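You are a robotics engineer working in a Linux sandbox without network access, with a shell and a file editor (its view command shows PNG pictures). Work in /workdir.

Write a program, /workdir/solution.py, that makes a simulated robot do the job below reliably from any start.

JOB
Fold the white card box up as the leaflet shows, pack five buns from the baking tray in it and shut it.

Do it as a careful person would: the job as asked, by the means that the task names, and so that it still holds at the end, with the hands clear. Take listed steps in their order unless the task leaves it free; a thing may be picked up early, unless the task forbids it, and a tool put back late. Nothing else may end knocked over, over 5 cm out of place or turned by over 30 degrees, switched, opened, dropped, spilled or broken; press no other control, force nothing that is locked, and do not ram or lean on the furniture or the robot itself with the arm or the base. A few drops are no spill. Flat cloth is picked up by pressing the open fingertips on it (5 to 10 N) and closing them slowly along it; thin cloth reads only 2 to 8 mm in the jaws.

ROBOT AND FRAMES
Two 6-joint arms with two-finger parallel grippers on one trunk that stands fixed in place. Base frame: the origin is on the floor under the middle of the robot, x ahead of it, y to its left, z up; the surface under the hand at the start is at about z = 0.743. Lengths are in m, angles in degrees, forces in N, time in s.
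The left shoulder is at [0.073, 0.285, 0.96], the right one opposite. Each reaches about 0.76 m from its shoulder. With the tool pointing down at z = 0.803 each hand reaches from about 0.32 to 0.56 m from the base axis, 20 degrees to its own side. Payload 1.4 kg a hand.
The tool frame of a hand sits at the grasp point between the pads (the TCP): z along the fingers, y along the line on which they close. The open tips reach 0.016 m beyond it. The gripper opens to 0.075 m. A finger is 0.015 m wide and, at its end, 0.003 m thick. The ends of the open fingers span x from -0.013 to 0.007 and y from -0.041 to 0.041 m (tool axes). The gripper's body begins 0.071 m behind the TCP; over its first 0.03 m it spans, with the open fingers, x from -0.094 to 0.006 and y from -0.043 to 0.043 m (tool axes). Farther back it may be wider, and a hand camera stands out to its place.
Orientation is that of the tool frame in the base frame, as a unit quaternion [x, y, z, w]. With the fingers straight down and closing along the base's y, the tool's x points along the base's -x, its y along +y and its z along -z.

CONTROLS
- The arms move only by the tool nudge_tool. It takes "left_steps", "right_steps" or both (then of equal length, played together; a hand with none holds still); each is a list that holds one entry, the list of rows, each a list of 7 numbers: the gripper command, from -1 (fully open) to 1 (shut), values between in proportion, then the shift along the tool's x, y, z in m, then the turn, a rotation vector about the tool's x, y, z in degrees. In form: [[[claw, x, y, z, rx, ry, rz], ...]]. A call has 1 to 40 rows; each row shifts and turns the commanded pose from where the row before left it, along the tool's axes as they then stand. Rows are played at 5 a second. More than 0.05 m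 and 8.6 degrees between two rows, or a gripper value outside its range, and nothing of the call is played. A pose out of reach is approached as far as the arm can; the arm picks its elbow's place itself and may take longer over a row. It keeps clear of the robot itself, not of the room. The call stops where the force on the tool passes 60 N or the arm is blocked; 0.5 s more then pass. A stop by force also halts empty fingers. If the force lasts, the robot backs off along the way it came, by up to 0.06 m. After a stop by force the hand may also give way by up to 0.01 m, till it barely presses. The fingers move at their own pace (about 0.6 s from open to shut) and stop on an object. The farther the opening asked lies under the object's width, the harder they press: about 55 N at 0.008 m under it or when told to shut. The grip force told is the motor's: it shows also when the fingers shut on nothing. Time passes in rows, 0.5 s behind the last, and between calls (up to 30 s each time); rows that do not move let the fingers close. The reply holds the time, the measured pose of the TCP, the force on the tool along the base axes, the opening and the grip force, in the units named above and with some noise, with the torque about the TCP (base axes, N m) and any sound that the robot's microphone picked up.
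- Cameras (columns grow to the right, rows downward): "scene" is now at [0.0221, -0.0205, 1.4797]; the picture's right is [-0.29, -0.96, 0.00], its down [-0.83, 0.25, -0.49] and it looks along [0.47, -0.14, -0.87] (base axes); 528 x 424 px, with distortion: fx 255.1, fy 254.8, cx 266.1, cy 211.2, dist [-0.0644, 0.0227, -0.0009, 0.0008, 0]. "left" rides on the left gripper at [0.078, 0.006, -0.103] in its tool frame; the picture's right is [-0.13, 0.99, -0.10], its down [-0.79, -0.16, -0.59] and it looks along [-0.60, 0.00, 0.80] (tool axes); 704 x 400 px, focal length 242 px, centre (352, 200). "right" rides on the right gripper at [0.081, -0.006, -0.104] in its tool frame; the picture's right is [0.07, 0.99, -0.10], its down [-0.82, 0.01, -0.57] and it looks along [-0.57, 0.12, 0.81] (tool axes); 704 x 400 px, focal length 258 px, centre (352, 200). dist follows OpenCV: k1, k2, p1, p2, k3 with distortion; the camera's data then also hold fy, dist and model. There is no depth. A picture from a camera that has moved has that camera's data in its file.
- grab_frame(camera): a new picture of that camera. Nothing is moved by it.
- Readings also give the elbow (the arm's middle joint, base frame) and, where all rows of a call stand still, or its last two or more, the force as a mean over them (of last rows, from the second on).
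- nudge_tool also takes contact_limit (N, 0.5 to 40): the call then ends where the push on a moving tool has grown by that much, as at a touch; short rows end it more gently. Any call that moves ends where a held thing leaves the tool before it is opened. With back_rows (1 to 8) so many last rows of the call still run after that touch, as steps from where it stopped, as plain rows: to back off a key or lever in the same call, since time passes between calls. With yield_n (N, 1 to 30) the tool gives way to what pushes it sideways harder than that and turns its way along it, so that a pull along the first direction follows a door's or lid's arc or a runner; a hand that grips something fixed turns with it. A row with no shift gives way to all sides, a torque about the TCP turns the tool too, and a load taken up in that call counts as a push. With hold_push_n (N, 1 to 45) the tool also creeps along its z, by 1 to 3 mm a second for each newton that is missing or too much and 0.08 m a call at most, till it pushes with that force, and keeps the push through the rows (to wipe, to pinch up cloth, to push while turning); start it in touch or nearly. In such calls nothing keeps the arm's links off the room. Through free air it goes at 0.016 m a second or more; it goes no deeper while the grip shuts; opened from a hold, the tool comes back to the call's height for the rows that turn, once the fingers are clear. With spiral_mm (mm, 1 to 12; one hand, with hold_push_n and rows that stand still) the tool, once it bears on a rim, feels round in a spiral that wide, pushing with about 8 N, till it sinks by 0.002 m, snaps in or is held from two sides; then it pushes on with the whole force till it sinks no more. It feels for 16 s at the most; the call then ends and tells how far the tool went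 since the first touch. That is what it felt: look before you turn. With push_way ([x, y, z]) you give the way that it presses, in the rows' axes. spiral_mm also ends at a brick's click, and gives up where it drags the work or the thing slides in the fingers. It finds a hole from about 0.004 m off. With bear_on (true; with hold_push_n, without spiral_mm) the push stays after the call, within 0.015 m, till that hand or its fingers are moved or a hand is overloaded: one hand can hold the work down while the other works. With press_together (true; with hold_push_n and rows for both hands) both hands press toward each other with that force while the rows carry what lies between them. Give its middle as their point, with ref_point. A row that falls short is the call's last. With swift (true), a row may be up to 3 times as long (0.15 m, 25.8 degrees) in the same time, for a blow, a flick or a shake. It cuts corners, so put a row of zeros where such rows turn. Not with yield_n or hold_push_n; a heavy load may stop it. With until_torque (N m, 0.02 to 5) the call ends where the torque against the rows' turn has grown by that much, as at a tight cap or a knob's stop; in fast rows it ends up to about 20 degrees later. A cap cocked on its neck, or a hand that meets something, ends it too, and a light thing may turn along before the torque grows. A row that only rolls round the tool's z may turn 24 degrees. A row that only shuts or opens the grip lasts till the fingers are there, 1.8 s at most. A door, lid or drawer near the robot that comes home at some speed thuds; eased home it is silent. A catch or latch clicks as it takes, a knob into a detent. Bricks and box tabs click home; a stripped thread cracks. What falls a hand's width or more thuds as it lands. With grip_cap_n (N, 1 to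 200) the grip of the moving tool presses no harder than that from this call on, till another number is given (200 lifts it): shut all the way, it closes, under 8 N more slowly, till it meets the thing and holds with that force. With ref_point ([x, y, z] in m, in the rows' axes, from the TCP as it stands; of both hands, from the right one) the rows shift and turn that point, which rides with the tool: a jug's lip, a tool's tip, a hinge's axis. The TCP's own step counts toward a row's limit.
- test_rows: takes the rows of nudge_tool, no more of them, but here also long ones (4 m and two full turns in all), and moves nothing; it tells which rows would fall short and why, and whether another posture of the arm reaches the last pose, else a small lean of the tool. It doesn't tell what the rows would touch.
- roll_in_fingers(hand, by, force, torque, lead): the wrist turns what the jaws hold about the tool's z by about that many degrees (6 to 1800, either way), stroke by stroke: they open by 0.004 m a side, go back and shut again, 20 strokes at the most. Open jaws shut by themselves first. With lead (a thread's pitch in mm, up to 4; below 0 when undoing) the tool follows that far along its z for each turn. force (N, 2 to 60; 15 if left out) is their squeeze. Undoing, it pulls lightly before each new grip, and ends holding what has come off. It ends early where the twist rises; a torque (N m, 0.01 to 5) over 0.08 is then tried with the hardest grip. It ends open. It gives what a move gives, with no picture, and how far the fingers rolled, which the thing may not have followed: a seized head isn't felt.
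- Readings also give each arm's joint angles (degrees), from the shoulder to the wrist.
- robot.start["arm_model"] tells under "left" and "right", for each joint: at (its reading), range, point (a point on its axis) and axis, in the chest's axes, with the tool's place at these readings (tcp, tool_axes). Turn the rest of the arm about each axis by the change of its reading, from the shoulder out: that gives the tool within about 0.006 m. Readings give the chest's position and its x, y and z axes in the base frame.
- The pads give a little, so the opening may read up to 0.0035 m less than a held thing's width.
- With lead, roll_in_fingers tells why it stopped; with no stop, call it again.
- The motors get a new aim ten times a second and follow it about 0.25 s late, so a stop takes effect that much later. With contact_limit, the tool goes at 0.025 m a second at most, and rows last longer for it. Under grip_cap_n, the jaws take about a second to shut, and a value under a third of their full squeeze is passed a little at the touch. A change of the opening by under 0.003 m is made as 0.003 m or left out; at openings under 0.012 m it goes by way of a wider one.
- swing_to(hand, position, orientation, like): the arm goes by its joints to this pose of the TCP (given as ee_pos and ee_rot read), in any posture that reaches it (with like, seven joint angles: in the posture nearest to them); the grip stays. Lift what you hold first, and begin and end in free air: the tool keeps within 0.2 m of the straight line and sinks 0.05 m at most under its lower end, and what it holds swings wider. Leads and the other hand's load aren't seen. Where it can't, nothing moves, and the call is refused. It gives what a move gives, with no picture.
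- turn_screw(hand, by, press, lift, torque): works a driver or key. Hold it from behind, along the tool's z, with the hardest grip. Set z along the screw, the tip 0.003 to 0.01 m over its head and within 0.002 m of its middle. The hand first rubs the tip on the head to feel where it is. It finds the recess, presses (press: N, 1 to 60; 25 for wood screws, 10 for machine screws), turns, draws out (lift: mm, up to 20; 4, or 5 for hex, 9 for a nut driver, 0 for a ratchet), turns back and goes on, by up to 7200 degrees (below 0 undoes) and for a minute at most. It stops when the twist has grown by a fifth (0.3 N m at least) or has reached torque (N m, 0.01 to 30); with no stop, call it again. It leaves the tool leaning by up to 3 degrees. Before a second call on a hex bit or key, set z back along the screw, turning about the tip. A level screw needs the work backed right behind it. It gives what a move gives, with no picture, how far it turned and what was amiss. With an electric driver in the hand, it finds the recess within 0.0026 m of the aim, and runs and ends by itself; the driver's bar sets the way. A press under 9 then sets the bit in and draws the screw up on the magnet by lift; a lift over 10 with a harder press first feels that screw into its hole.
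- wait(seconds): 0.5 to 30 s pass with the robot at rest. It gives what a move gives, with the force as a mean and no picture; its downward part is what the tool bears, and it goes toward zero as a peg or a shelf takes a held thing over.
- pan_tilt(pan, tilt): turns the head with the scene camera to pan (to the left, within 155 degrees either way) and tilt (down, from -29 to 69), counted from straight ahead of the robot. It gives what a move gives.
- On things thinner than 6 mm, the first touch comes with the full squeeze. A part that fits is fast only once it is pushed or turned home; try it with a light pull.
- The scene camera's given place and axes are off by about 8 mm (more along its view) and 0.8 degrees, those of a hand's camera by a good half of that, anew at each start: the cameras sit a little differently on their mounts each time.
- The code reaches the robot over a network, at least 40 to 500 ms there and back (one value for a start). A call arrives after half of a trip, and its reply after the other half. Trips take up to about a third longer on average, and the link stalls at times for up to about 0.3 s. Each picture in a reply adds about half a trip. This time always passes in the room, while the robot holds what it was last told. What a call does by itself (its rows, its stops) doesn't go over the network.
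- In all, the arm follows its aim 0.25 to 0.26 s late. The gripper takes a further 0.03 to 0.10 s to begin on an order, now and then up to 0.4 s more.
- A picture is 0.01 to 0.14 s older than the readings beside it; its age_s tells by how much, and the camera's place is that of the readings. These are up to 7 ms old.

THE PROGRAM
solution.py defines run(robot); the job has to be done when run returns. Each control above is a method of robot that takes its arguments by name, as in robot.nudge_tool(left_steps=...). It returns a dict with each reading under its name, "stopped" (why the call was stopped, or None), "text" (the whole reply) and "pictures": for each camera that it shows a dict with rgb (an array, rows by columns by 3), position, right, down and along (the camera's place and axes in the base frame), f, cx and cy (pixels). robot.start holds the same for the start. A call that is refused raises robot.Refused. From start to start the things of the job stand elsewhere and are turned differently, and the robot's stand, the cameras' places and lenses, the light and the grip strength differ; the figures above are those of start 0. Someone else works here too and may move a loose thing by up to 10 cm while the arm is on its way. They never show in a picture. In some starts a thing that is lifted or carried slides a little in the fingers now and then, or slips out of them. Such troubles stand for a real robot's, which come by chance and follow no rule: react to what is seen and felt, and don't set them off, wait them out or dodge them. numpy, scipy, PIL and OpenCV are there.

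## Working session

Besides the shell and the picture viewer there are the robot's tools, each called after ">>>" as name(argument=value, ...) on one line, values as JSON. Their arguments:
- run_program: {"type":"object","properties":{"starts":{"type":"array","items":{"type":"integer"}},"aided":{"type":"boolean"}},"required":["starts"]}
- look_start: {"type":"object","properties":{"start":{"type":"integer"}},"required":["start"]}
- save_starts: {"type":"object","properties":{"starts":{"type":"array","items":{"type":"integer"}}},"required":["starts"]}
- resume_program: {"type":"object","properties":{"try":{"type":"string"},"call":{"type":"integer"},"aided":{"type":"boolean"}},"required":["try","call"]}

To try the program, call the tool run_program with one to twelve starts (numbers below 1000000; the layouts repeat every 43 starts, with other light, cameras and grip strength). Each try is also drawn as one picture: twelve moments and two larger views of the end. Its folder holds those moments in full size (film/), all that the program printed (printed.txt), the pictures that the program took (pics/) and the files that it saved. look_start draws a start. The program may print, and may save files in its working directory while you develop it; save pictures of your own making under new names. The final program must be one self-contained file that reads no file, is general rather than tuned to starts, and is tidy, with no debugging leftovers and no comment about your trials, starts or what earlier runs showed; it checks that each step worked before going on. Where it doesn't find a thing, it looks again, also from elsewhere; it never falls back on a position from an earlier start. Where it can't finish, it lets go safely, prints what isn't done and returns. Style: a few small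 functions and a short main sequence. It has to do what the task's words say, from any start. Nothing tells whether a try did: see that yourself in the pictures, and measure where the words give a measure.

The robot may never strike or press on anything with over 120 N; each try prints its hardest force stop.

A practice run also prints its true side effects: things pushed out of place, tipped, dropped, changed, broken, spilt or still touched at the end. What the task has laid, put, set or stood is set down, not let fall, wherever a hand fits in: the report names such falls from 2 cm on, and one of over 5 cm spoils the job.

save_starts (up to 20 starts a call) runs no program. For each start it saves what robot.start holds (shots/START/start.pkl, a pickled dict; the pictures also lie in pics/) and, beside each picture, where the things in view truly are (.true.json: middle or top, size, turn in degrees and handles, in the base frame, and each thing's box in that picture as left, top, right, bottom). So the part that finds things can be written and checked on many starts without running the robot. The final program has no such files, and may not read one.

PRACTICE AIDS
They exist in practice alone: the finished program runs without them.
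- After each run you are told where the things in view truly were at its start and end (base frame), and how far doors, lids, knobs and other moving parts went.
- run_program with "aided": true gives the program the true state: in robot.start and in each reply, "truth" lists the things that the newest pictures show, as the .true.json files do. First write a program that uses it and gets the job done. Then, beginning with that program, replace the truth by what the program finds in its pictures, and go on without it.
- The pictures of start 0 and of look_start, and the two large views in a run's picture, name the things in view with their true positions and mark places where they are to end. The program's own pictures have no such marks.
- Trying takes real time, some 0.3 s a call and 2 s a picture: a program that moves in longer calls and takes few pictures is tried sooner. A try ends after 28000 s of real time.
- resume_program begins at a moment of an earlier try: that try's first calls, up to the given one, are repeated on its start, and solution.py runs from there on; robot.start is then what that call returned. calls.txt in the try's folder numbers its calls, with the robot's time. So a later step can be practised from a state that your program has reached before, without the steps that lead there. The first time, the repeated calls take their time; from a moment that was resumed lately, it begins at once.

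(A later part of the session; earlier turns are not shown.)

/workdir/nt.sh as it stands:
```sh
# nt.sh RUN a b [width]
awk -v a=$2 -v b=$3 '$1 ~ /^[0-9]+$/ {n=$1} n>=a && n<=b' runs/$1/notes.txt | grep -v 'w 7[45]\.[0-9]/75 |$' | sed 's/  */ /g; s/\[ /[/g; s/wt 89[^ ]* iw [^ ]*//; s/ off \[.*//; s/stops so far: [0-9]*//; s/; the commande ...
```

```bash
cd /workdir && ./nt.sh 092_start2 935 985 200; echo; ./nt.sh 092_start37 925 962 220; echo; ./nt.sh 092_start28 835 892 160
```

```text
 approach 0.96 pose err [0.3 -2. 0.3 0.4] 
938 1102s l [-107 229 -4] err [-9 -2 -4 0 2 0] w 75.0/75 F[3 0 28] g0 |
940 1104s l [-95 230 -4] err [-1 -1 -4 0 1 0] w 63.0/40 F[-4 0 27] g13 | Lw28
942 1106s l [-90 231 6] err [2 -1 -2 0 0 1] w 55.5/55 F[-4 1 30] g12 | Lw51
944 1108s l [-84 230 9] err [2 -1 -3 0 0 1] w 50.1/48 F[-5 0 30] g9 | Lw70
946 1109s l [-79 230 10] err [4 -2 -4 0 -1 1] w 42.9/43 F[-5 0 25] g0 | Lw88
948 1113s l [-100 230 6] err [-2 -1 2 -1 1 0] w 75.0/75 | Lw46
 look 0.95 pose err [-2.2 -2.9 0.3 0.3] 
 approach 0.91 pose err [0.2 -1.6 0.3 0.3] 
961 1126s l [-100 230 -4] err [-10 -1 -5 0 2 0] w 74.7/75 F[0 1 31] g0 |
963 1127s l [-86 230 -5] err [0 -1 -5 0 0 0] w 54.0/53 F[-2 2 28] g2 | Lw58
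965 1129s l [-72 232 3] err [8 1 -4 -1 -2 1] w 36.9/32 F[-4 1 30] g0 | Lw95
967 1130s l [-61 232 3] err [9 0 -5 -1 -2 1] w 20.7/15 F[-5 0 32] g2 | Lw148
969 1132s l [-79 225 21] err [-17 -7 15 -4 5 0] w 15.6/14 F[-2 -2 7] g3 | 426 180 738 0 Lw113 stopped in row 3 (left hand): the held thing left the tool
971 1134s l [-78 224 17] err [-18 -7 13 -3 5 -1] w 15.6/14 | 425 174 738 -4 Lw99  stopped in row 5 (left hand): the arm was blocked (hand on something outside)
 ?? fail left was stopped on its way ['fold_the_wings_and_the_flap', 'crease', 'lever', 'go']
973 1136s l [-72 229 26] err [7 4 -7 2 -2 0] w 74.4/75 | 428 174 738 -5 Lw84 
975 1138s l [-126 225 72] err [13 1 -23 2 -5 1] w 74.7/75 | 
!! FAILED the box is not to be seen ['fold_the_wings_and_the_flap:1098', 'crease:769', 'look:589']
978 1141s r [-182 -674 218] err [-1 2 0 0 0 0] w 75.0/75 | 
980 1143s r [-180 -676 268] err [1 0 0 0 0 0] w 75.0/75 | 
982 1144s l [-124 225 72] err [0 0 0 0 0 0] w 74.7/75 | 
984 1146s l [-124 226 124] err [0 1 2 0 0 0] w 74.7/75 | 

925 1273s l [-90 230 5] err [1 -2 -2 0 0 1] w 57.6/54 F[-4 1 31] g5 | Lw50
927 1274s l [-85 230 9] err [3 -2 -3 0 -1 1] w 50.9/51 F[-4 0 31] g12 | Lw68
929 1276s l [-80 230 10] err [3 -2 -4 0 -1 1] w 45.1/44 F[-1 1 28] g8 | Lw84
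931 1281s l [-100 230 5] err [-2 -2 1 0 0 0] w 74.9/75 | Lw45
 look 0.91 pose err [-3.5 -1.1 2.3 0. ] LB 91/87 
 approach 0.74 pose err [-1.7 -0.7 2.3 0.4] LB 91/87 
944 1296s l [-102 228 -3] err [-10 -3 -4 -1 2 0] w 74.9/75 F[0 0 31] g0 |
946 1298s l [-89 229 -4] err [-2 -2 -4 -1 1 0] w 59.3/53 F[-5 1 31] g3 | Lw47
948 1300s l [-73 231 3] err [10 -1 -5 -1 -2 1] w 36.5/37 F[-5 0 30] g0 | Lw94
950 1302s l [-61 231 2] err [10 -1 -6 0 -2 1] w 17.3/14 F[-6 1 31] g14 | Lw154
952 1304s l [-79 225 20] err [-17 -6 15 -3 5 0] w 15.4/14 F[4 0 6] g2 | 426 140 732 0 Lw115 stopped in row 3 (left hand): the held thing left the tool
954 1306s l [-54 232 1] err [7 1 -3 0 -1 0] w 12.7/14 F[-4 1 31] g0 | 436 136 732 -6 Lw106
956 1312s l [-129 234 107] err [-38 2 102 -6 17 -4] w 74.9/75 | 418 136 732 -2 Lw81
 TEST left hand would fall short: row 3, 5, 7 (row 3: joint 4 at its end (1 is at the shoulder); short by 0.025 m and 0.0 degrees; no clear posture reaches the last pose from here; it does with the tool turned by [-2.0, 
 ?? fail left has no room for its work ['g', 'look', 'views_from', 'go']
 TEST left hand would fall short: row 1, 2 (row 1: joint 4 at its end (1 is at the shoulder); short by 0.016 m and 2.0 degrees; no clear posture reaches the last pose from here; it does with the tool turned by [-2.0, -15
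 ?? fail left has no room for its work ['g', 'look', 'views_from', 'go']
 TEST left hand would fall short: row 2, 3 (row 2: joint 4 at its end (1 is at the shoulder); short by 0.035 m and 5.0 degrees; no clear posture reaches the last pose from here; it does with the tool turned by [-2.0, -15
 ?? fail left has no room for its work ['g', 'look', 'views_from', 'go']
!! FAILED the box is not to be seen ['fold_the_wings_and_the_flap:1098', 'crease:769', 'look:589']

835 1228s l [100 262 10] err [4 1 5 0 0 0] w 74.9/75 | Rw83
 look 0.80 pose err [6.9 7.6 -0.9 1.1] 
 approach 0.74 pose err [8.8 3.9 -0.9 1.7] 
848 1244s l [74 261 -6] err [-5 0 -6 0 1 0] w 74.9/75 F[2 0 30] g0 |
850 1246s l [61 262 -9] err [-14 1 -9 0 2 1] w 55.0/53 F[4 0 28] g0 |
852 1248s l [49 262 -4] err [-19 1 -11 0 4 1] w 40.3/33 F[3 1 26] g4 | Rw127
854 1250s l [40 263 0] err [-20 2 -8 0 4 1] w 20.2/18 F[2 0 20] g0 | Rw163
856 1252s l [38 262 1] err [-12 1 -5 1 2 1] w 16.6/18 F[3 1 18] g0 |
858 1254s l [38 264 1] err [-11 2 -4 1 2 1] w 16.6/18 F[2 0 19] g0 |
860 1258s l [77 262 6] err [-2 1 2 0 0 0] w 74.6/75 | Rw95
 look 0.80 pose err [7.1 8.4 -0.9 1.2] 
870 1277s l [-93 47 34] err [-1 2 2 0 0 0] w 2.2/0 | 412 139 745 1 wt82 iw97
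872 1282s l [-74 44 82] err [1 3 4 0 0 0] w 74.6/75 | 429 131 745 -1
 look 0.88 pose err [2.4 2.4 -0.9 0.9] 
 approach 0.77 pose err [1.7 2.5 -0.9 1.1] 
880 1293s l [-220 221 -34] err [-121 -10 -33 1 24 -2] w 74.6/75 | 200 122 106 -142 tilt 132 heard: thud, thud
882 1295s l [-173 231 -40] err [-79 0 -39 3 16 -1] w 56.6/55 | 199 123 106 -141
 ?? fail left skidded ['attempt', 'fold_the_wings_and_the_flap', 'crease', 'lever']
!! FAILED the box is not to be seen ['fold_the_wings_and_the_flap:1098', 'crease:769', 'look:589']
```

```bash
cd /workdir && python3 - <<'E'
import pickle
log=pickle.load(open('runs/092_start37/log.pkl','rb'))
for n in 950,952,953,954,955,956:
    print(n,[l for l in log[n-1]['text'].split('\n') if not l.startswith(('right','chest','head','left_ft','left_elbow'))])
E
sed -n '950,957p' runs/092_start37/calls.txt | cut -c1-300; cat pic.py charts.py; python3 pic.py 092_start28 875 878
```

```text
950 ['t: 1302.4', 'left_ee_pos: [0.3714, 0.3681, 0.7544]', 'left_ee_rot: [-0.671, 0.71, 0.153, -0.148]', 'left_force: [-5.9, 0.9, 31.4]', 'left_gripper_width: 0.0173', 'left_grasp_force: 13.8', 'left_joint angles: [-15.9, 51.3, 0.0, 89.4, 62.8, 97.5, 72.4]', "left joints allow a turn about the tool's z of: [200.0, -40.0]"]
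952 ['t: 1304.5', 'left_ee_pos: [0.3595, 0.364, 0.7737]', 'left_ee_rot: [-0.635, 0.697, 0.219, -0.251]', 'left_force: [4.2, -0.2, 6.5]', 'left_gripper_width: 0.0154', 'left_grasp_force: 2.0', 'left_joint angles: [-15.2, 61.0, 0.0, 73.7, 83.4, 98.6, 72.5]', "left joints allow a turn about the tool's z of: [200.0, -40.0]", 'stopped in row 3 (left hand): the held thing left the tool; the commanded pose is now the measured one']
953 ['t: 1304.5', 'left_ee_pos: [0.3595, 0.364, 0.7737]', 'left_ee_rot: [-0.635, 0.697, 0.219, -0.251]', 'left_force: [4.2, -0.2, 6.5]', 'left_gripper_width: 0.0154', 'left_grasp_force: 2.0', 'left_joint angles: [-15.2, 61.0, 0.0, 73.7, 83.4, 98.6, 72.5]', "left joints allow a turn about the tool's z of: [200.0, -40.0]", 'stopped in row 3 (left hand): the held thing left the tool; the commanded pose is now the measured one']
954 ['t: 1306.5', 'left_ee_pos: [0.3818, 0.3698, 0.7544]', 'left_ee_rot: [-0.654, 0.7, 0.202, -0.203]', 'left_force: [-4.5, 1.1, 31.0]', 'left_gripper_width: 0.0127', 'left_grasp_force: 0.0', 'left_joint angles: [-14.9, 62.0, 0.0, 72.5, 77.7, 99.1, 73.7]', "left joints allow a turn about the tool's z of: [200.0, -30.0]"]
955 ['t: 1306.5', 'left_ee_pos: [0.3818, 0.3698, 0.7544]', 'left_ee_rot: [-0.654, 0.7, 0.202, -0.203]', 'left_force: [-4.5, 1.1, 31.0]', 'left_gripper_width: 0.0127', 'left_grasp_force: 0.0', 'left_joint angles: [-14.9, 62.0, 0.0, 72.5, 77.7, 99.1, 73.7]', "left joints allow a turn about the tool's z of: [200.0, -30.0]"]
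956 ['t: 1311.6', 'left_ee_pos: [0.3051, 0.3718, 0.8599]', 'left_ee_rot: [-0.641, 0.736, 0.114, -0.183]', 'left_force: [-2.0, -0.8, 0.6]', 'left_gripper_width: 0.0749', 'left_grasp_force: 0.1', 'left_joint angles: [-21.7, 29.6, 0.0, 101.8, 73.1, 95.2, 61.6]', "left joints allow a turn about the tool's z of: [190.0, -50.0]"]
950 1302.4 s nudge_tool
951 1302.7 s test_rows
952 1304.5 s nudge_tool
953 1304.8 s test_rows
954 1306.5 s nudge_tool
955 1307.4 s test_rows
956 1311.6 s nudge_tool
957 1311.9 s test_rows
exec(open('off.py').read())
r=sys.argv[1];ns=[int(a) for a in sys.argv[2:]]
log=pickle.load(open(f'runs/{r}/log.pkl','rb'))
N={pickle.loads(l['state'])['n']:l for l in log}
ims=[]
for n in ns:
    cam,p=list(N[n]['pictures'].items())[0]
    im=np.ascontiguousarray(np.asarray(p['rgb'])[...,::-1])
    if cam=='scene': im=np.ascontiguousarray(cv2.resize(im,None,fx=2,fy=2,interpolation=cv2.INTER_CUBIC)[230:630,180:884])
    cv2.putText(im,str(n),(4,16),0,.5,(0,0,255));ims.append(im)
tile(ims)
exec(open('off.py').read())
ims=[]
for run in sys.argv[1:]:
    F=[f for f in frames(run) if f[1]=='scene']
    T=Table(types.SimpleNamespace(pan_tilt=lambda **k:0));box=Box(np.eye(4))
    v=View(F[0][3]);find_blank(v,box);T.chart(v,box)
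    im,pl=from_above(v,box.level(0));im=np.ascontiguousarray(im[...,::-1])
    im[T.within>19]=im[T.within>19]//2+np.uint8([127,0,0]);im[T.beyond>0]//=2
    im=np.ascontiguousarray(im[25:215,30:370][::-1,::-1]);cv2.putText(im,run,(2,14),0,.5,(0,255,255),2);ims.append(im)
tile(ims,3 if len(ims)<10 else 4)
```

View /workdir/v/a.png

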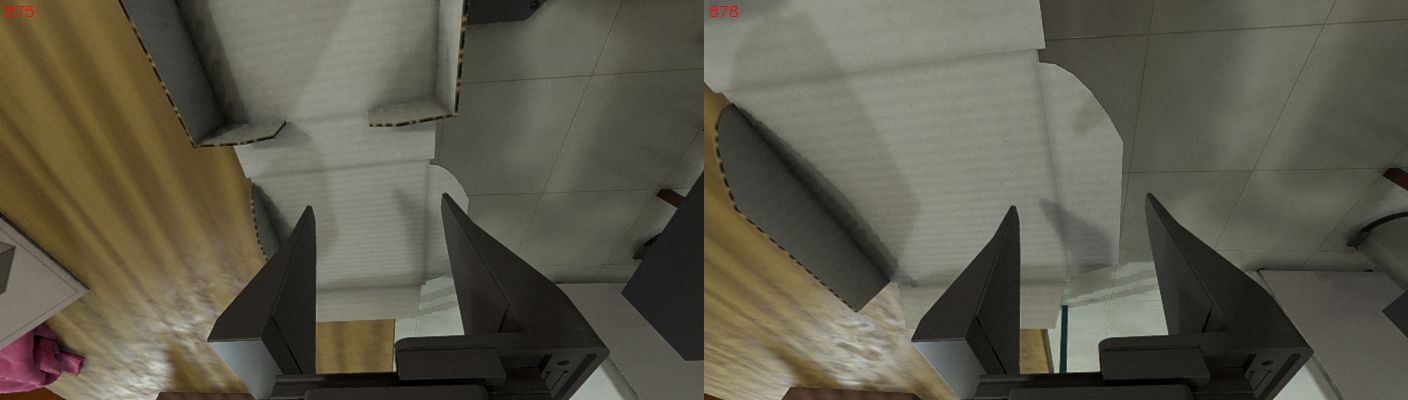

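```bash
cd /workdir && ./nt.sh 092_start9 1110 1126 150 | grep -v TEST; echo; ./nt.sh 092_start20 902 918 150; echo;  ./nt.sh 092_start27 1005 1021 150; echo; ./nt.sh 092_start35 1095 1111 150; echo; for s in 0 8 10 12 14; do python3 strokes.py 092_start$s | grep -E ' [LR]w ' | tail -9; echo; done
```

```text
 approach 0.75 pose err [0.7 7.2 0.7 1.3] LF 89/85  Rw 91/89
1113 1660s l [-101 229 -6] err [-10 -3 -6 -1 2 0] w 74.6/75 F[2 1 30] g0 |
1115 1662s l [-87 230 -6] err [-1 -2 -6 -1 0 0] w 57.8/53 F[-2 0 27] g4 | Lw51
1117 1664s l [-72 231 1] err [10 0 -6 0 -2 0] w 35.5/36 F[-4 2 29] g0 | Lw96
1119 1666s l [-61 232 1] err [8 1 -7 0 -2 0] w 19.9/14 F[-1 0 29] g2 | Lw150
1121 1669s l [-73 229 18] err [-11 -2 12 -2 3 -1] w 14.2/14 | 420 132 748 -3 Lw123 stopped in row 3 (left hand): the held thing left the tool
1123 1672s l [-59 232 0] err [1 1 -4 0 0 0] w 13.2/14 F[-6 0 29] g0 | 420 132 748 -4 Lw158
1125 1677s l [-136 232 106] err [-46 1 102 -6 19 -4] w 74.4/75 | 415 131 748 -2 Lw87

904 1339s l [-101 226 -5] err [-10 -5 -5 -1 2 0] w 74.9/75 F[1 1 32] g0 |
906 1342s l [-87 228 -5] err [-1 -3 -6 -1 0 0] w 54.3/53 F[-1 0 29] g2 | Lw58
908 1344s l [-71 231 2] err [9 -1 -5 0 -2 0] w 33.9/32 F[-5 0 29] g1 | Lw101
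910 1346s l [-61 231 1] err [8 0 -6 0 -2 0] w 18.3/14 F[-5 -1 32] g0 | Lw156
912 1348s l [-75 226 22] err [-13 -6 17 -3 4 -2] w 12.5/14 | 427 176 732 1 Lw121 stopped in row 3 (left hand): the held thing left the tool
914 1351s l [-83 220 21] err [-24 -11 17 -5 8 -1] w 14.3/14 | Lw115 Rw89  stopped in row 5 (left hand): the arm was blocked (hand on something outside
 ?? fail left was stopped on its way ['fold_the_wings_and_the_flap', 'crease', 'lever', 'go']
916 1353s l [-73 226 25] err [10 6 -11 2 -3 0] w 74.8/75 | 428 178 732 0 Lw90 
918 1356s l [-125 153 63] err [18 3 -32 4 -7 1] w 75.0/75 | 
!! FAILED the box is not to be seen ['fold_the_wings_and_the_flap:1098', 'crease:769', 'look:589']

1007 1142s l [-102 229 -6] err [-12 -2 -7 0 2 0] w 75.0/75 F[1 1 34] g0 |
1009 1144s l [-89 229 -7] err [-2 -3 -7 0 0 0] w 54.0/53 F[-3 0 31] g2 | Lw54
1011 1146s l [-71 231 1] err [8 -1 -6 -1 -3 1] w 33.2/32 F[-1 1 30] g0 | Lw97
1013 1147s l [-62 230 1] err [7 -1 -6 0 -2 1] w 17.4/14 F[-1 1 32] g3 | Lw153
1015 1149s l [-80 225 21] err [-19 -6 16 -3 4 0] w 13.9/14 F[4 1 6] g1 | 424 137 744 1 tilt 1 Lw116 stopped in row 3 (left hand): the held thing left 
1017 1151s l [-89 220 25] err [-29 -11 20 -4 8 0] w 13.9/14 | 423 134 743 1 Lw108  stopped in row 5 (left hand): the arm was blocked (hand on somethin
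 ?? fail left was stopped on its way ['fold_the_wings_and_the_flap', 'crease', 'lever', 'go']
1019 1152s l [-77 225 26] err [12 5 -14 2 -3 0] w 74.8/75 | 423 136 743 1 Lw84 
1021 1154s l [-132 293 65] err [18 3 -30 3 -7 1] w 75.0/75 | 
!! FAILED the box is not to be seen ['fold_the_wings_and_the_flap:1098', 'crease:769', 'look:589']

1095 1455s l [-103 229 -4] err [-10 -2 -4 0 2 0] w 74.5/75 F[2 0 31] g1 |
1097 1456s l [-92 230 -4] err [-4 -2 -4 -1 1 0] w 61.2/52 F[-4 0 30] g15 |
1099 1458s l [-83 232 4] err [3 0 -3 0 0 1] w 50.2/39 F[-3 1 31] g12 | Lw71
1101 1460s l [-71 232 5] err [8 0 -5 0 -2 1] w 31.9/28 F[-2 0 29] g0 | Lw105
1103 1462s l [-62 231 2] err [8 0 -7 0 -2 1] w 13.9/13 F[1 1 25] g6 | Lw155
1105 1464s l [-61 231 2] err [1 0 -2 0 0 1] w 13.3/13 F[-7 0 26] g3 |
1107 1465s l [-82 226 21] err [11 -5 17 -3 31 0] w 13.0/75 | 423 139 743 -1 Lw116 stopped in row 1 (left hand): the held thing left the tool
1109 1468s l [-83 222 20] err [10 -9 16 -3 32 -1] w 12.8/75 | 423 138 743 0 Lw119  stopped in row 8 (left hand): the arm was blocked (hand on somethin
 ?? fail left was stopped on its way ['fold_the_wings_and_the_flap', 'crease', 'lever', 'go']
1111 1470s l [-77 226 25] err [6 4 -11 1 -2 0] w 74.2/75 | 425 140 743 -1 Lw90 
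!! FAILED the box is not to be seen ['fold_the_wings_and_the_flap:1098', 'crease:769', 'look:589']

973 Rw 73/14(-4) 61/14(-2) 61/7(-2) 61/11(-3) 60/16(-3) 56/16(-5) 51/16(-4) -> 16
1004 Rw 75/16(-7) 67/16(-9) 67/5(-10) 66/10(-11) 66/16(-12) 65/22(-12) 63/33(-11) -> 26
1035 Rw 75/26(-7) 61/28(-11) 54/51(-11) 47/66(-6) 40/72(-4) 75/38(0) 75/38(-1) -> 38 41
1058 Rw 75/38(-6) 57/46(-13) 38/88(-20) 24/116(-14) 13/127(-7) 13/126(-3) 75/71(6) -> 71
1083 Rw 75/71(-4) 55/73(-11) 41/116(-16) 18/165(-19) 17/160(-8) 17/160(-7) 75/92(2) -> 92
1115 Lw 75/0(12) 66/0(10) 65/5(9) 65/10(8) 65/16(7) 60/2(3) 54/2(0) -> 2
1146 Lw 75/2(10) 67/3(7) 66/6(7) 66/11(6) 66/18(5) 65/24(2) 63/33(0) -> 29
1177 Lw 75/29(9) 60/36(0) 39/84(-11) 23/121(-9) 13/151(-6) 12/151(-2) 75/86(0) -> 86
1202 Lw 75/86(9) 53/86(-1) 32/156(-11) 18/167(-9) 17/163(-3) 17/163(-3) 75/95(0) -> 95

889 Rw 75/0(-5) 67/0(-6) 67/5(-6) 67/8(-7) 62/8(-10) 57/8(-9) 52/8(-9) -> 8
920 Rw 75/8(-6) 67/2(-7) 67/5(-7) 67/10(-8) 66/16(-8) 66/23(-9) 64/34(-9) -> 28
951 Rw 75/28(-5) 61/33(-10) 52/64(-12) 32/102(-16) 17/134(-9) 12/144(-4) 12/109(-16) -> 78
978 Rw 75/78(-6) 55/78(-13) 40/123(-18) 18/165(-20) 18/161(-10) 18/160(-10) 75/93(1) -> 93
1012 Lw 75/0(9) 68/0(9) 68/4(7) 67/10(6) 67/16(5) 62/3(1) 56/3(-1) -> 3
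1043 Lw 74/3(9) 67/4(8) 67/7(7) 67/12(6) 66/18(4) 65/25(3) 64/35(1) -> 30
1074 Lw 75/30(9) 63/30(3) 55/61(-3) 32/103(-13) 13/149(-8) 12/150(0) 75/85(0) -> 85
1099 Lw 75/85(9) 54/85(0) 37/138(-7) 18/166(-11) 17/161(0) 17/161(0) 75/94(-1) -> 94

1052 Rw 75/0(-4) 66/0(-7) 66/5(-8) 65/9(-9) 65/15(-10) 64/22(-10) 63/31(-8) -> 27 33
1083 Rw 75/27(-6) 64/28(-10) 58/53(-14) 50/70(-10) 43/82(-7) 43/83(-4) 75/45(1) -> 45 51
1108 Rw 75/45(-3) 60/46(-10) 49/76(-14) 29/114(-16) 19/144(-11) 14/156(-10) 74/87(2) -> 87
1133 Rw 74/87(-3) 55/87(-12) 34/143(-20) 20/162(-15) 19/158(-9) 19/158(-8) 75/92(0) -> 92
1165 Lw 75/0(10) 67/0(7) 67/4(7) 67/9(6) 66/15(3) 65/22(2) 64/32(0) -> 28
1196 Lw 75/28(10) 62/28(2) 56/53(-2) 51/70(-3) 44/87(-5) 75/46(2) 75/46(0) -> 46
1219 Lw 75/46(9) 60/48(1) 48/78(-5) 26/122(-10) 13/158(-6) 13/158(-1) 74/89(2) -> 89

799 Rw 74/0(-2) 64/0(-4) 64/5(-4) 63/9(-5) 63/15(-6) 62/22(-6) 61/31(-5) -> 16
830 Rw 75/16(-2) 62/17(-7) 58/39(-11) 52/51(-9) 46/59(-8) 75/29(1) 75/29(-1) -> 29
853 Rw 75/29(-3) 61/29(-8) 54/54(-12) 47/72(-9) 36/94(-9) 14/121(-12) 75/66(-1) -> 66
878 Rw 75/66(-3) 52/76(-14) 41/115(-19) 32/140(-16) 16/163(-18) 16/162(-13) 74/92(1) -> 92
912 Lw 75/0(14) 63/0(10) 63/6(10) 63/10(9) 63/16(6) 62/22(5) 61/31(4) -> 27
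943 Lw 75/27(10) 61/28(1) 55/51(0) 49/68(0) 42/81(2) 75/42(2) 75/42(-2) -> 42
966 Lw 75/42(8) 55/56(-4) 36/96(-10) 17/156(-11) 15/105(13) 12/107(-5) 74/84(-4) -> 84
991 Lw 75/84(11) 56/84(-1) 39/127(-7) 18/165(-9) 18/160(-2) 18/160(-1) 75/93(2) -> 93

923 Rw 74/0(-6) 68/0(-6) 66/4(-8) 66/9(-9) 66/16(-11) 65/22(-11) 64/31(-11) -> 27
954 Rw 75/27(-5) 64/28(-9) 58/50(-16) 52/67(-15) 46/83(-15) 74/43(-1) 74/43(-1) -> 43
977 Rw 75/43(-4) 61/44(-10) 50/74(-16) 29/113(-23) 20/143(-17) 15/154(-15) 75/86(0) -> 86
1002 Rw 75/86(-5) 56/86(-12) 40/130(-26) 27/152(-25) 19/161(-22) 19/160(-18) 75/93(-2) -> 93
1034 Lw 74/0(6) 67/0(5) 67/4(8) 67/9(5) 66/16(3) 65/22(2) 64/32(1) -> 28
1065 Lw 74/28(6) 62/29(2) 57/53(-3) 51/70(-4) 45/86(-4) 75/45(-1) 75/45(-1) -> 45
1088 Lw 75/45(6) 61/46(2) 48/80(-6) 28/118(-9) 14/159(-7) 13/158(-2) 75/89(1) -> 89
```

```bash
cd /workdir && for s in 0 10 18 28 35 9; do python3 strokes.py 088_start$s | grep -E ' Lw 7./4' ; done; for s in runs/084*; do python3 strokes.py ${s#runs/} | grep -E ' Lw 7./4' ; done; echo; for s in 0 2 8 9 10 12 14 20 27 35 37; do python3 strokes.py 092_start$s | grep -E ' Lw 7./4' ; done; grep -h 'left hand): the held' runs/092*/notes.txt | cut -c1-120
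```

```text
1337 Lw 75/45(8) 62/46(1) 45/84(-9) 26/129(-10) 13/159(-8) 13/160(-3) 75/90(1) -> 90 93
905 Lw 75/49(10) 57/53(1) 35/97(-8) 21/145(-7) 13/159(-4) 13/159(-1) 75/92(1) -> 92
1337 Lw 75/46(10) 62/47(4) 54/70(-2) 47/88(-3) 39/105(-4) 75/57(0) 75/57(2) -> 57 32
1133 Lw 75/46(10) 58/50(2) 38/92(-9) 24/133(-7) 14/114(14) 12/117(-5) 14/105(-19) -> 83 86
1082 Lw 75/46(10) 54/57(-1) 34/99(-8) 17/155(-8) 13/106(13) 13/106(-3) 75/84(-12) -> 84
857 Lw 75/46(11) 57/52(2) 34/97(-9) 22/142(-7) 13/158(-5) 14/158(-2) 75/91(0) -> 91 94
955 Lw 75/45(9) 60/46(3) 49/77(-6) 26/126(-12) 13/159(-9) 13/159(-3) 75/91(-3) -> 91 88
847 Lw 75/43(10) 60/47(1) 37/94(-10) 17/155(-11) 12/114(13) 13/107(-3) 75/85(-14) -> 85
797 Lw 75/47(11) 60/49(1) 38/93(-10) 26/132(-7) 13/160(-7) 12/161(-3) 75/91(1) -> 91

958 Lw 75/46(10) 54/58(0) 37/95(-8) 21/148(-9) 16/113(17) 16/99(18) 74/84(-7) -> 84
1219 Lw 75/46(9) 60/48(1) 48/78(-5) 26/122(-10) 13/158(-6) 13/158(-1) 74/89(2) -> 89
966 Lw 75/42(8) 55/56(-4) 36/96(-10) 17/156(-11) 15/105(13) 12/107(-5) 74/84(-4) -> 84
1088 Lw 75/45(6) 61/46(2) 48/80(-6) 28/118(-9) 14/159(-7) 13/158(-2) 75/89(1) -> 89
901 Lw 75/47(10) 54/58(1) 34/101(-9) 18/156(-8) 12/121(13) 14/115(24) 75/90(-10) -> 90
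1004 Lw 75/46(12) 54/54(2) 33/97(-8) 17/153(-7) 14/116(19) 14/108(29) 75/84(-12) -> 84
1092 Lw 74/42(10) 61/42(4) 50/71(-3) 32/105(-8) 14/155(-8) 13/155(-1) 13/116(-11) -> 90
977 1220s l [-76 227  17] err [-13  -5  12  -2   4   0] w 14.7/13 | 434 134 745 -1 Lw105 stopped in row 3 (left hand): t
969 1132s l [-79 225  21] err [-17  -7  15  -4   5   0] w 15.6/14 F[-2 -2  7] g3 | 426 180 738 0 Lw113 stopped in row 3 
912 1348s l [-75 226  22] err [-13  -6  17  -3   4  -2] w 12.5/14 | 427 176 732 1 Lw121 stopped in row 3 (left hand): th
1015 1149s l [-80 225  21] err [-19  -6  16  -3   4   0] w 13.9/14 F[4 1 6] g1 | 424 137 744 1 tilt 1 Lw116 stopped in r
522 809s l [ -17 -134   13] err [-2 -4  7 -1  2  1] w 12.2/13 | 428 274 745 -6 wt4 iw122 stopped in row 3 (left hand): t
994 1322s l [ 72 265  16] err [-20   4  12   2 -28   0] w 13.0/75 | 403 145 743 0 Rw119 stopped in row 3 (left hand): th
1107 1465s l [-82 226  21] err [11 -5 17 -3 31  0] w 13.0/75 | 423 139 743 -1 Lw116 stopped in row 1 (left hand): the he
952 1304s l [-79 225  20] err [-17  -6  15  -3   5   0] w 15.4/14 F[4 0 6] g2 | 426 140 732 0 Lw115 stopped in row 3 (le
966 1232s l [ 82 263  12] err [-16   2   8   1 -29  -1] w 11.5/75 | 394 150 743 2 Rw109 stopped in row 1 (left hand): th
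1037 1546s l [ 73 264  16] err [-19   3  11   2 -28   0] w 12.2/75 | Rw119 stopped in row 8 (left hand): the held thing 
1121 1669s l [-73 229  18] err [-11  -2  12  -2   3  -1] w 14.2/14 | 420 132 748 -3 Lw123 stopped in row 3 (left hand): 
```

```bash
cd /workdir && for f in runs/08[48]*/notes.txt runs/092*/notes.txt; do awk -v f=$f '/^##/{s=$2+1} /held thing left/{print s}' $f; done | sort | uniq -c; for f in runs/08[48]*/notes.txt runs/092*/notes.txt; do awk -v f=$f '/^##/{s=$2+1} /held thing left/{if (s!=6 && s!=7) print f,substr($0,1,150)}' $f; done; for s in 0 2 8 9 ; do python3 strokes.py 092_start$s | grep -E ' [LR]s |iw|fw' | grep -v '##'; echo; done
```

```text
      2 5
     35 6
     15 7
      7 9
runs/084_start12/notes.txt 538 730s l [ -17 -126    3] err [-2 -4  1 -1  1  0] w 55.2/56 | 427 250 745 -5 iw87 stopped in row 3 (left hand): the held thing left the tool; the co
runs/084_start12/notes.txt 1451 1928s l [47 36 26] err [ 2 -1  6  0  0  0] w 19.3/0 F[ 7 -2  0] g0 | stopped in row 4 (left hand): the held thing left the tool; the commanded po
runs/084_start12/notes.txt 1663 2274s l [46 57 16] err [ 9  3  9  1 -2 -1] w 29.4/0 | 452 275 745 -60 wt90 stopped in row 7 (left hand): the held thing left the tool; the comman
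runs/084_start28/notes.txt 1233 1783s r [  58 -276    8] err [-2  4  0  0  0  0] w 24.3/0 | stopped in row 17 (right hand): the held thing left the tool; the commanded pose is n
runs/084_start28/notes.txt 1298 1903s r [ 105 -152   72] err [ 105 -156   -2   -7    5  -45] w 17.3/0 F[-6 -2 -2] g0 | stopped in row 12 (right hand): the held thing left the to
runs/084_start28/notes.txt 1334 1963s l [-3  4  7] err [-3  1 -3  1  0  0] w 26.6/0 | 391 142 745 -19 Rs90 LB87 fw90 bw31 stopped in row 10 (left hand): the held thing left the 
runs/092_start0/notes.txt 1289 1669s r [ -47 -496   70] err [ -47 -501   -3    0    0  170] w 31.7/0 | stopped in row 9 (right hand): the held thing left the tool; the commande
runs/092_start0/notes.txt 1392 1866s r [  61 -503   80] err [  61 -508    6   -3    4 -109] w 21.1/0 | stopped in row 11 (right hand): the held thing left the tool; the command
runs/092_start28/notes.txt 522 809s l [ -17 -134   13] err [-2 -4  7 -1  2  1] w 12.2/13 | 428 274 745 -6 wt4 iw122 stopped in row 3 (left hand): the held thing left the tool; t
49 Ls 74/0(10) 65/0(9) 65/4(8) 64/8(7) 64/13(6) 63/18(3) 59/4(0) -> 4
80 Ls 75/4(10) 65/4(8) 65/6(8) 65/10(7) 64/15(5) 64/20(2) 63/28(1) -> 23
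111 Ls 75/23(10) 61/23(3) 56/42(1) 52/55(1) 48/64(4) 75/33(6) 75/33(-2) -> 33
134 Ls 75/33(10) 57/39(3) 36/82(-9) 17/114(-8) 12/125(0) 12/125(2) 75/71(5) -> 71
166 Ls 75/71(9) 55/77(0) 41/120(-8) 30/139(-5) 23/142(1) 23/142(3) 74/84(6) -> 84
193 Rs 75/0(-5) 65/0(-7) 64/4(-7) 64/8(-9) 64/13(-9) 63/18(-9) 60/3(-11) -> 3
224 Rs 75/3(-7) 66/4(-9) 66/6(-10) 66/9(-11) 66/16(-12) 65/21(-12) 64/29(-12) -> 21
255 Rs 75/21(-4) 60/22(-9) 58/42(-11) 53/54(-7) 46/60(-4) 75/30(5) 75/30(0) -> 30
278 Rs 75/30(-5) 59/34(-11) 38/77(-20) 17/112(-17) 12/122(-6) 12/122(-4) 75/70(3) -> 70
303 Rs 75/70(-3) 58/70(-10) 40/108(-18) 28/135(-10) 21/136(-5) 21/136(-2) 75/80(4) -> 80
328 Rs 75/80(-5) 52/87(-14) 44/125(-15) 29/138(-10) 26/138(-2) 26/138(-1) 75/81(6) -> 81
353 Rs 75/81(-5) 55/84(-13) 43/136(-18) 33/139(-9) 26/140(-7) 26/140(-4) 75/83(3) -> 83
460 iw 75/0+0(-1) 64/0+0(-5) 63/0+2(-4) 63/3+3(-5) 63/6+6(-6) 63/8+8(-6) 62/12+11(-7) -> 11
491 iw 75/11+14(-2) 60/12+14(-7) 59/24+7(-7) 57/32+12(-8) 55/41+12(-8) 75/19+12(0) 75/19+12(0) -> 19
514 iw 75/19+12(-1) 59/19+12(-7) 56/33+6(-7) 54/42+9(-8) 51/54+10(-8) 75/27+10(1) 75/27+10(0) -> 27
537 iw 75/27+10(-2) 57/32+2(-8) 48/52+10(-10) 41/68+13(-10) 35/84+12(-10) 75/44+12(0) 75/44+12(1) -> 44
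560 iw 75/44+12(2) 59/44+12(-5) 39/75+8(-13) 22/107+9(-12) 14/137+4(-6) 14/138+4(-3) 75/78+4(6) -> 78
585 iw 75/78+4(-3) 57/78+4(-10) 36/94+4(-17) 20/147+4(-15) 16/152+4(-10) 16/152+4(-9) 75/90+4(0) -> 90
610 fw 75/0(-2) 63/0(-6) 62/2(-4) 62/5(-5) 61/9(-6) 61/13(-6) 61/19(-6) -> 14
641 fw 75/14(-3) 59/14(-9) 58/29(-7) 54/40(-6) 52/47(-5) 75/20(0) 75/20(0) -> 20
664 fw 75/20(-1) 56/20(-8) 47/51(-9) 40/69(-9) 34/84(-9) 75/44(1) 75/44(1) -> 44 40
698 fw 75/43(-2) 75/43(1) 75/44(3) 75/54(4) 75/59(5) 75/71(4) 75/78(5) -> 89

64 Rs 75/0(-4) 66/0(-7) 65/3(-7) 65/7(-8) 65/13(-10) 64/18(-10) 64/27(-10) -> 21
95 Rs 75/21(-6) 63/23(-10) 60/42(-13) 57/57(-13) 54/68(-11) 75/35(-2) 75/35(-2) -> 35
118 Rs 75/35(-5) 60/38(-10) 42/77(-19) 20/113(-19) 14/127(-8) 14/128(-6) 75/72(2) -> 72
150 Ls 75/0(10) 65/0(9) 65/4(8) 65/8(7) 64/13(4) 64/18(2) 63/26(1) -> 22
181 Ls 74/22(10) 61/22(2) 58/42(-1) 55/56(-3) 52/67(-3) 75/34(1) 75/34(-2) -> 34
204 Ls 74/34(10) 60/34(2) 51/63(-3) 29/98(-10) 14/130(-7) 14/133(-1) 75/74(3) -> 74
229 Ls 75/74(7) 59/76(-3) 44/119(-10) 35/138(-8) 28/142(-5) 28/142(-3) 75/83(1) -> 83
256 Rs 75/72(-7) 53/79(-15) 43/116(-16) 34/136(-14) 30/138(-9) 30/138(-8) 75/81(3) -> 81
354 iw 75/2+0(-1) 65/2+0(-6) 64/2+2(-6) 64/3+3(-7) 64/6+6(-8) 63/8+8(-8) 63/12+12(-9) -> 12
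385 iw 75/12+13(-1) 60/12+13(-8) 59/24+7(-7) 57/32+11(-8) 55/42+12(-9) 75/19+12(0) 75/19+12(0) -> 19
408 iw 75/19+12(-3) 60/20+12(-9) 55/37+4(-7) 52/44+8(-6) 49/56+7(-5) 75/27+7(2) 75/27+7(0) -> 27
431 iw 75/27+7(0) 57/27+7(-7) 53/47+2(-6) 49/59+5(-7) 43/71+10(-8) 75/37+10(2) 75/37+10(0) -> 37
454 iw 75/37+10(-1) 57/39+10(-9) 35/73+10(-16) 20/104+13(-14) 14/132+11(-11) 14/133+10(-8) 75/75+10(1) -> 75
479 iw 75/75+10(-1) 53/75+10(-11) 32/96+4(-15) 21/142+7(-12) 16/147+6(-9) 16/147+6(-8) 75/86+6(1) -> 86
504 fw 74/-3(-1) 72/-3(-2) 62/-3(-7) 61/3(-6) 61/8(-7) 61/12(-7) 60/17(-8) -> 12
535 fw 75/12(-3) 59/12(-9) 58/27(-8) 57/37(-9) 57/46(-9) 75/21(-1) 75/21(-1) -> 21
558 fw 75/21(-2) 59/21(-7) 54/37(-8) 52/48(-6) 52/57(-6) 75/28(1) 75/28(0) -> 28
592 fw 75/28(-4) 75/28(0) 75/29(5) 75/42(5) 75/52(5) 75/58(8) 75/57(11) -> 90

34 Ls 74/0(11) 64/0(9) 64/4(9) 63/8(8) 63/13(7) 63/18(6) 58/6(2) -> 6
65 Ls 74/6(9) 66/7(8) 66/10(7) 65/14(6) 65/19(5) 64/25(4) 63/33(2) -> 26
96 Ls 75/26(10) 60/28(5) 55/48(1) 50/63(0) 44/79(-1) 75/41(1) 75/41(-3) -> 41
119 Ls 74/41(10) 52/54(1) 34/89(-6) 21/119(-8) 15/135(0) 15/135(2) 75/76(1) -> 76
151 Ls 74/76(12) 57/77(4) 42/122(-3) 33/138(-4) 27/142(1) 26/143(4) 75/84(5) -> 84
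178 Rs 74/0(-6) 68/0(-5) 68/4(-5) 68/9(-5) 67/15(-6) 67/21(-6) 66/29(-6) -> 12
209 Rs 75/12(-6) 64/13(-9) 61/33(-8) 56/45(-4) 51/49(-3) 75/24(0) 75/24(-2) -> 24
232 Rs 75/24(-6) 63/24(-8) 60/45(-10) 56/59(-8) 52/70(-6) 74/36(5) 74/36(0) -> 36
255 Rs 74/36(-6) 59/41(-10) 39/82(-18) 22/111(-15) 13/123(-6) 13/124(-3) 75/70(5) -> 70
280 Rs 75/70(-6) 59/70(-12) 40/119(-20) 28/137(-12) 24/137(-5) 24/137(-3) 75/81(2) -> 81
305 Rs 75/81(-6) 59/81(-12) 46/124(-17) 36/137(-13) 28/140(-7) 28/140(-4) 75/83(4) -> 83
417 iw 74/0+0(-2) 65/0+0(-5) 64/0+2(-5) 64/3+3(-6) 64/6+6(-6) 63/8+8(-7) 63/12+12(-8) -> 14 10
448 iw 75/14+12(-2) 60/14+12(-8) 56/28+5(-6) 53/35+9(-4) 49/44+9(-1) 75/20+9(1) 75/20+9(2) -> 20 18
471 iw 75/20+9(-1) 58/21+9(-7) 56/35+6(-6) 53/46+9(-7) 51/59+7(-7) 75/30+7(2) 75/30+7(2) -> 30
494 iw 75/30+7(-1) 54/36+3(-9) 45/56+10(-10) 38/72+12(-9) 30/90+12(-10) 75/48+12(2) 75/48+12(2) -> 48
517 iw 75/48+12(-1) 56/48+12(-8) 33/83+8(-15) 18/133+7(-11) 14/140+6(-6) 14/140+6(-5) 75/81+6(4) -> 81
542 fw 75/-2(0) 66/-2(-2) 59/2(-5) 59/5(-3) 59/9(-3) 59/13(-4) 58/19(-4) -> 15
573 fw 75/15(-3) 59/15(-8) 56/30(-8) 55/41(-8) 54/50(-8) 75/24(0) 75/24(0) -> 24
607 fw 74/24(-1) 74/25(1) 74/27(4) 74/36(8) 74/51(6) 75/59(6) 75/65(7) -> 89

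64 Ls 74/0(8) 66/0(10) 65/4(9) 65/8(7) 65/13(5) 64/19(3) 63/26(1) -> 22
95 Ls 75/22(8) 63/22(3) 60/42(-1) 57/57(-4) 54/68(-4) 75/35(0) 75/35(-3) -> 35
118 Ls 75/35(9) 61/35(4) 56/58(-3) 51/74(-4) 40/94(-7) 18/121(-11) 75/67(0) -> 67
150 Ls 75/67(10) 53/75(1) 38/113(-6) 30/136(-5) 26/140(-4) 26/141(-2) 75/83(1) -> 83
175 Ls 75/83(9) 59/83(3) 46/132(-6) 39/137(-5) 34/143(-5) 34/143(-3) 75/86(1) -> 86
202 Rs 74/0(-5) 66/0(-6) 65/4(-6) 65/8(-7) 65/13(-8) 64/19(-8) 63/26(-9) -> 22
233 Rs 75/22(-4) 61/22(-9) 57/41(-10) 55/55(-8) 53/65(-8) 75/34(0) 75/34(-1) -> 34 36
256 Rs 75/34(-4) 61/34(-9) 55/55(-12) 48/67(-9) 42/74(-7) 42/74(-5) 75/41(1) -> 41
281 Rs 75/41(-4) 59/41(-9) 51/65(-12) 33/97(-15) 18/124(-13) 16/134(-9) 75/76(2) -> 76
306 Rs 75/76(-4) 58/76(-11) 44/120(-17) 36/135(-14) 32/138(-12) 31/140(-11) 75/84(2) -> 84
404 iw 75/0+0(0) 71/0+0(-1) 65/0+0(-5) 65/3+3(-5) 65/5+5(-5) 64/8+8(-5) 64/12+11(-6) -> 12
435 iw 75/12+14(-2) 62/12+14(-8) 60/25+7(-7) 58/33+12(-8) 56/46+10(-9) 75/22+10(-2) 75/22+10(-3) -> 22
458 iw 75/22+10(0) 60/23+10(-6) 56/38+5(-6) 54/50+7(-7) 50/64+6(-8) 75/34+6(0) 75/34+6(-2) -> 34
481 iw 75/34+6(0) 58/35+6(-7) 52/58+2(-7) 30/88+9(-15) 15/127+14(-12) 14/128+13(-7) 75/73+2(1) -> 73
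506 iw 75/73+2(2) 57/73+2(-6) 36/90+5(-13) 21/140+10(-11) 17/146+8(-7) 17/146+8(-6) 75/86+2(2) -> 86
531 fw 75/-2(0) 66/-2(-4) 63/-2(-5) 63/4(-5) 62/8(-5) 62/13(-6) 60/19(-5) -> 13
562 fw 75/13(-2) 60/13(-7) 59/29(-6) 58/40(-7) 57/49(-8) 75/22(-1) 75/22(-2) -> 22
596 fw 75/22(0) 75/22(0) 75/25(4) 75/33(8) 75/46(8) 75/58(7) 75/72(5) -> 53
772 iw 75/81+37(0) 75/81+37(0) 75/81+37(0) 75/81+37(4) 75/80+37(5) 75/80+36(7) 75/79+36(5) -> 93 89
```

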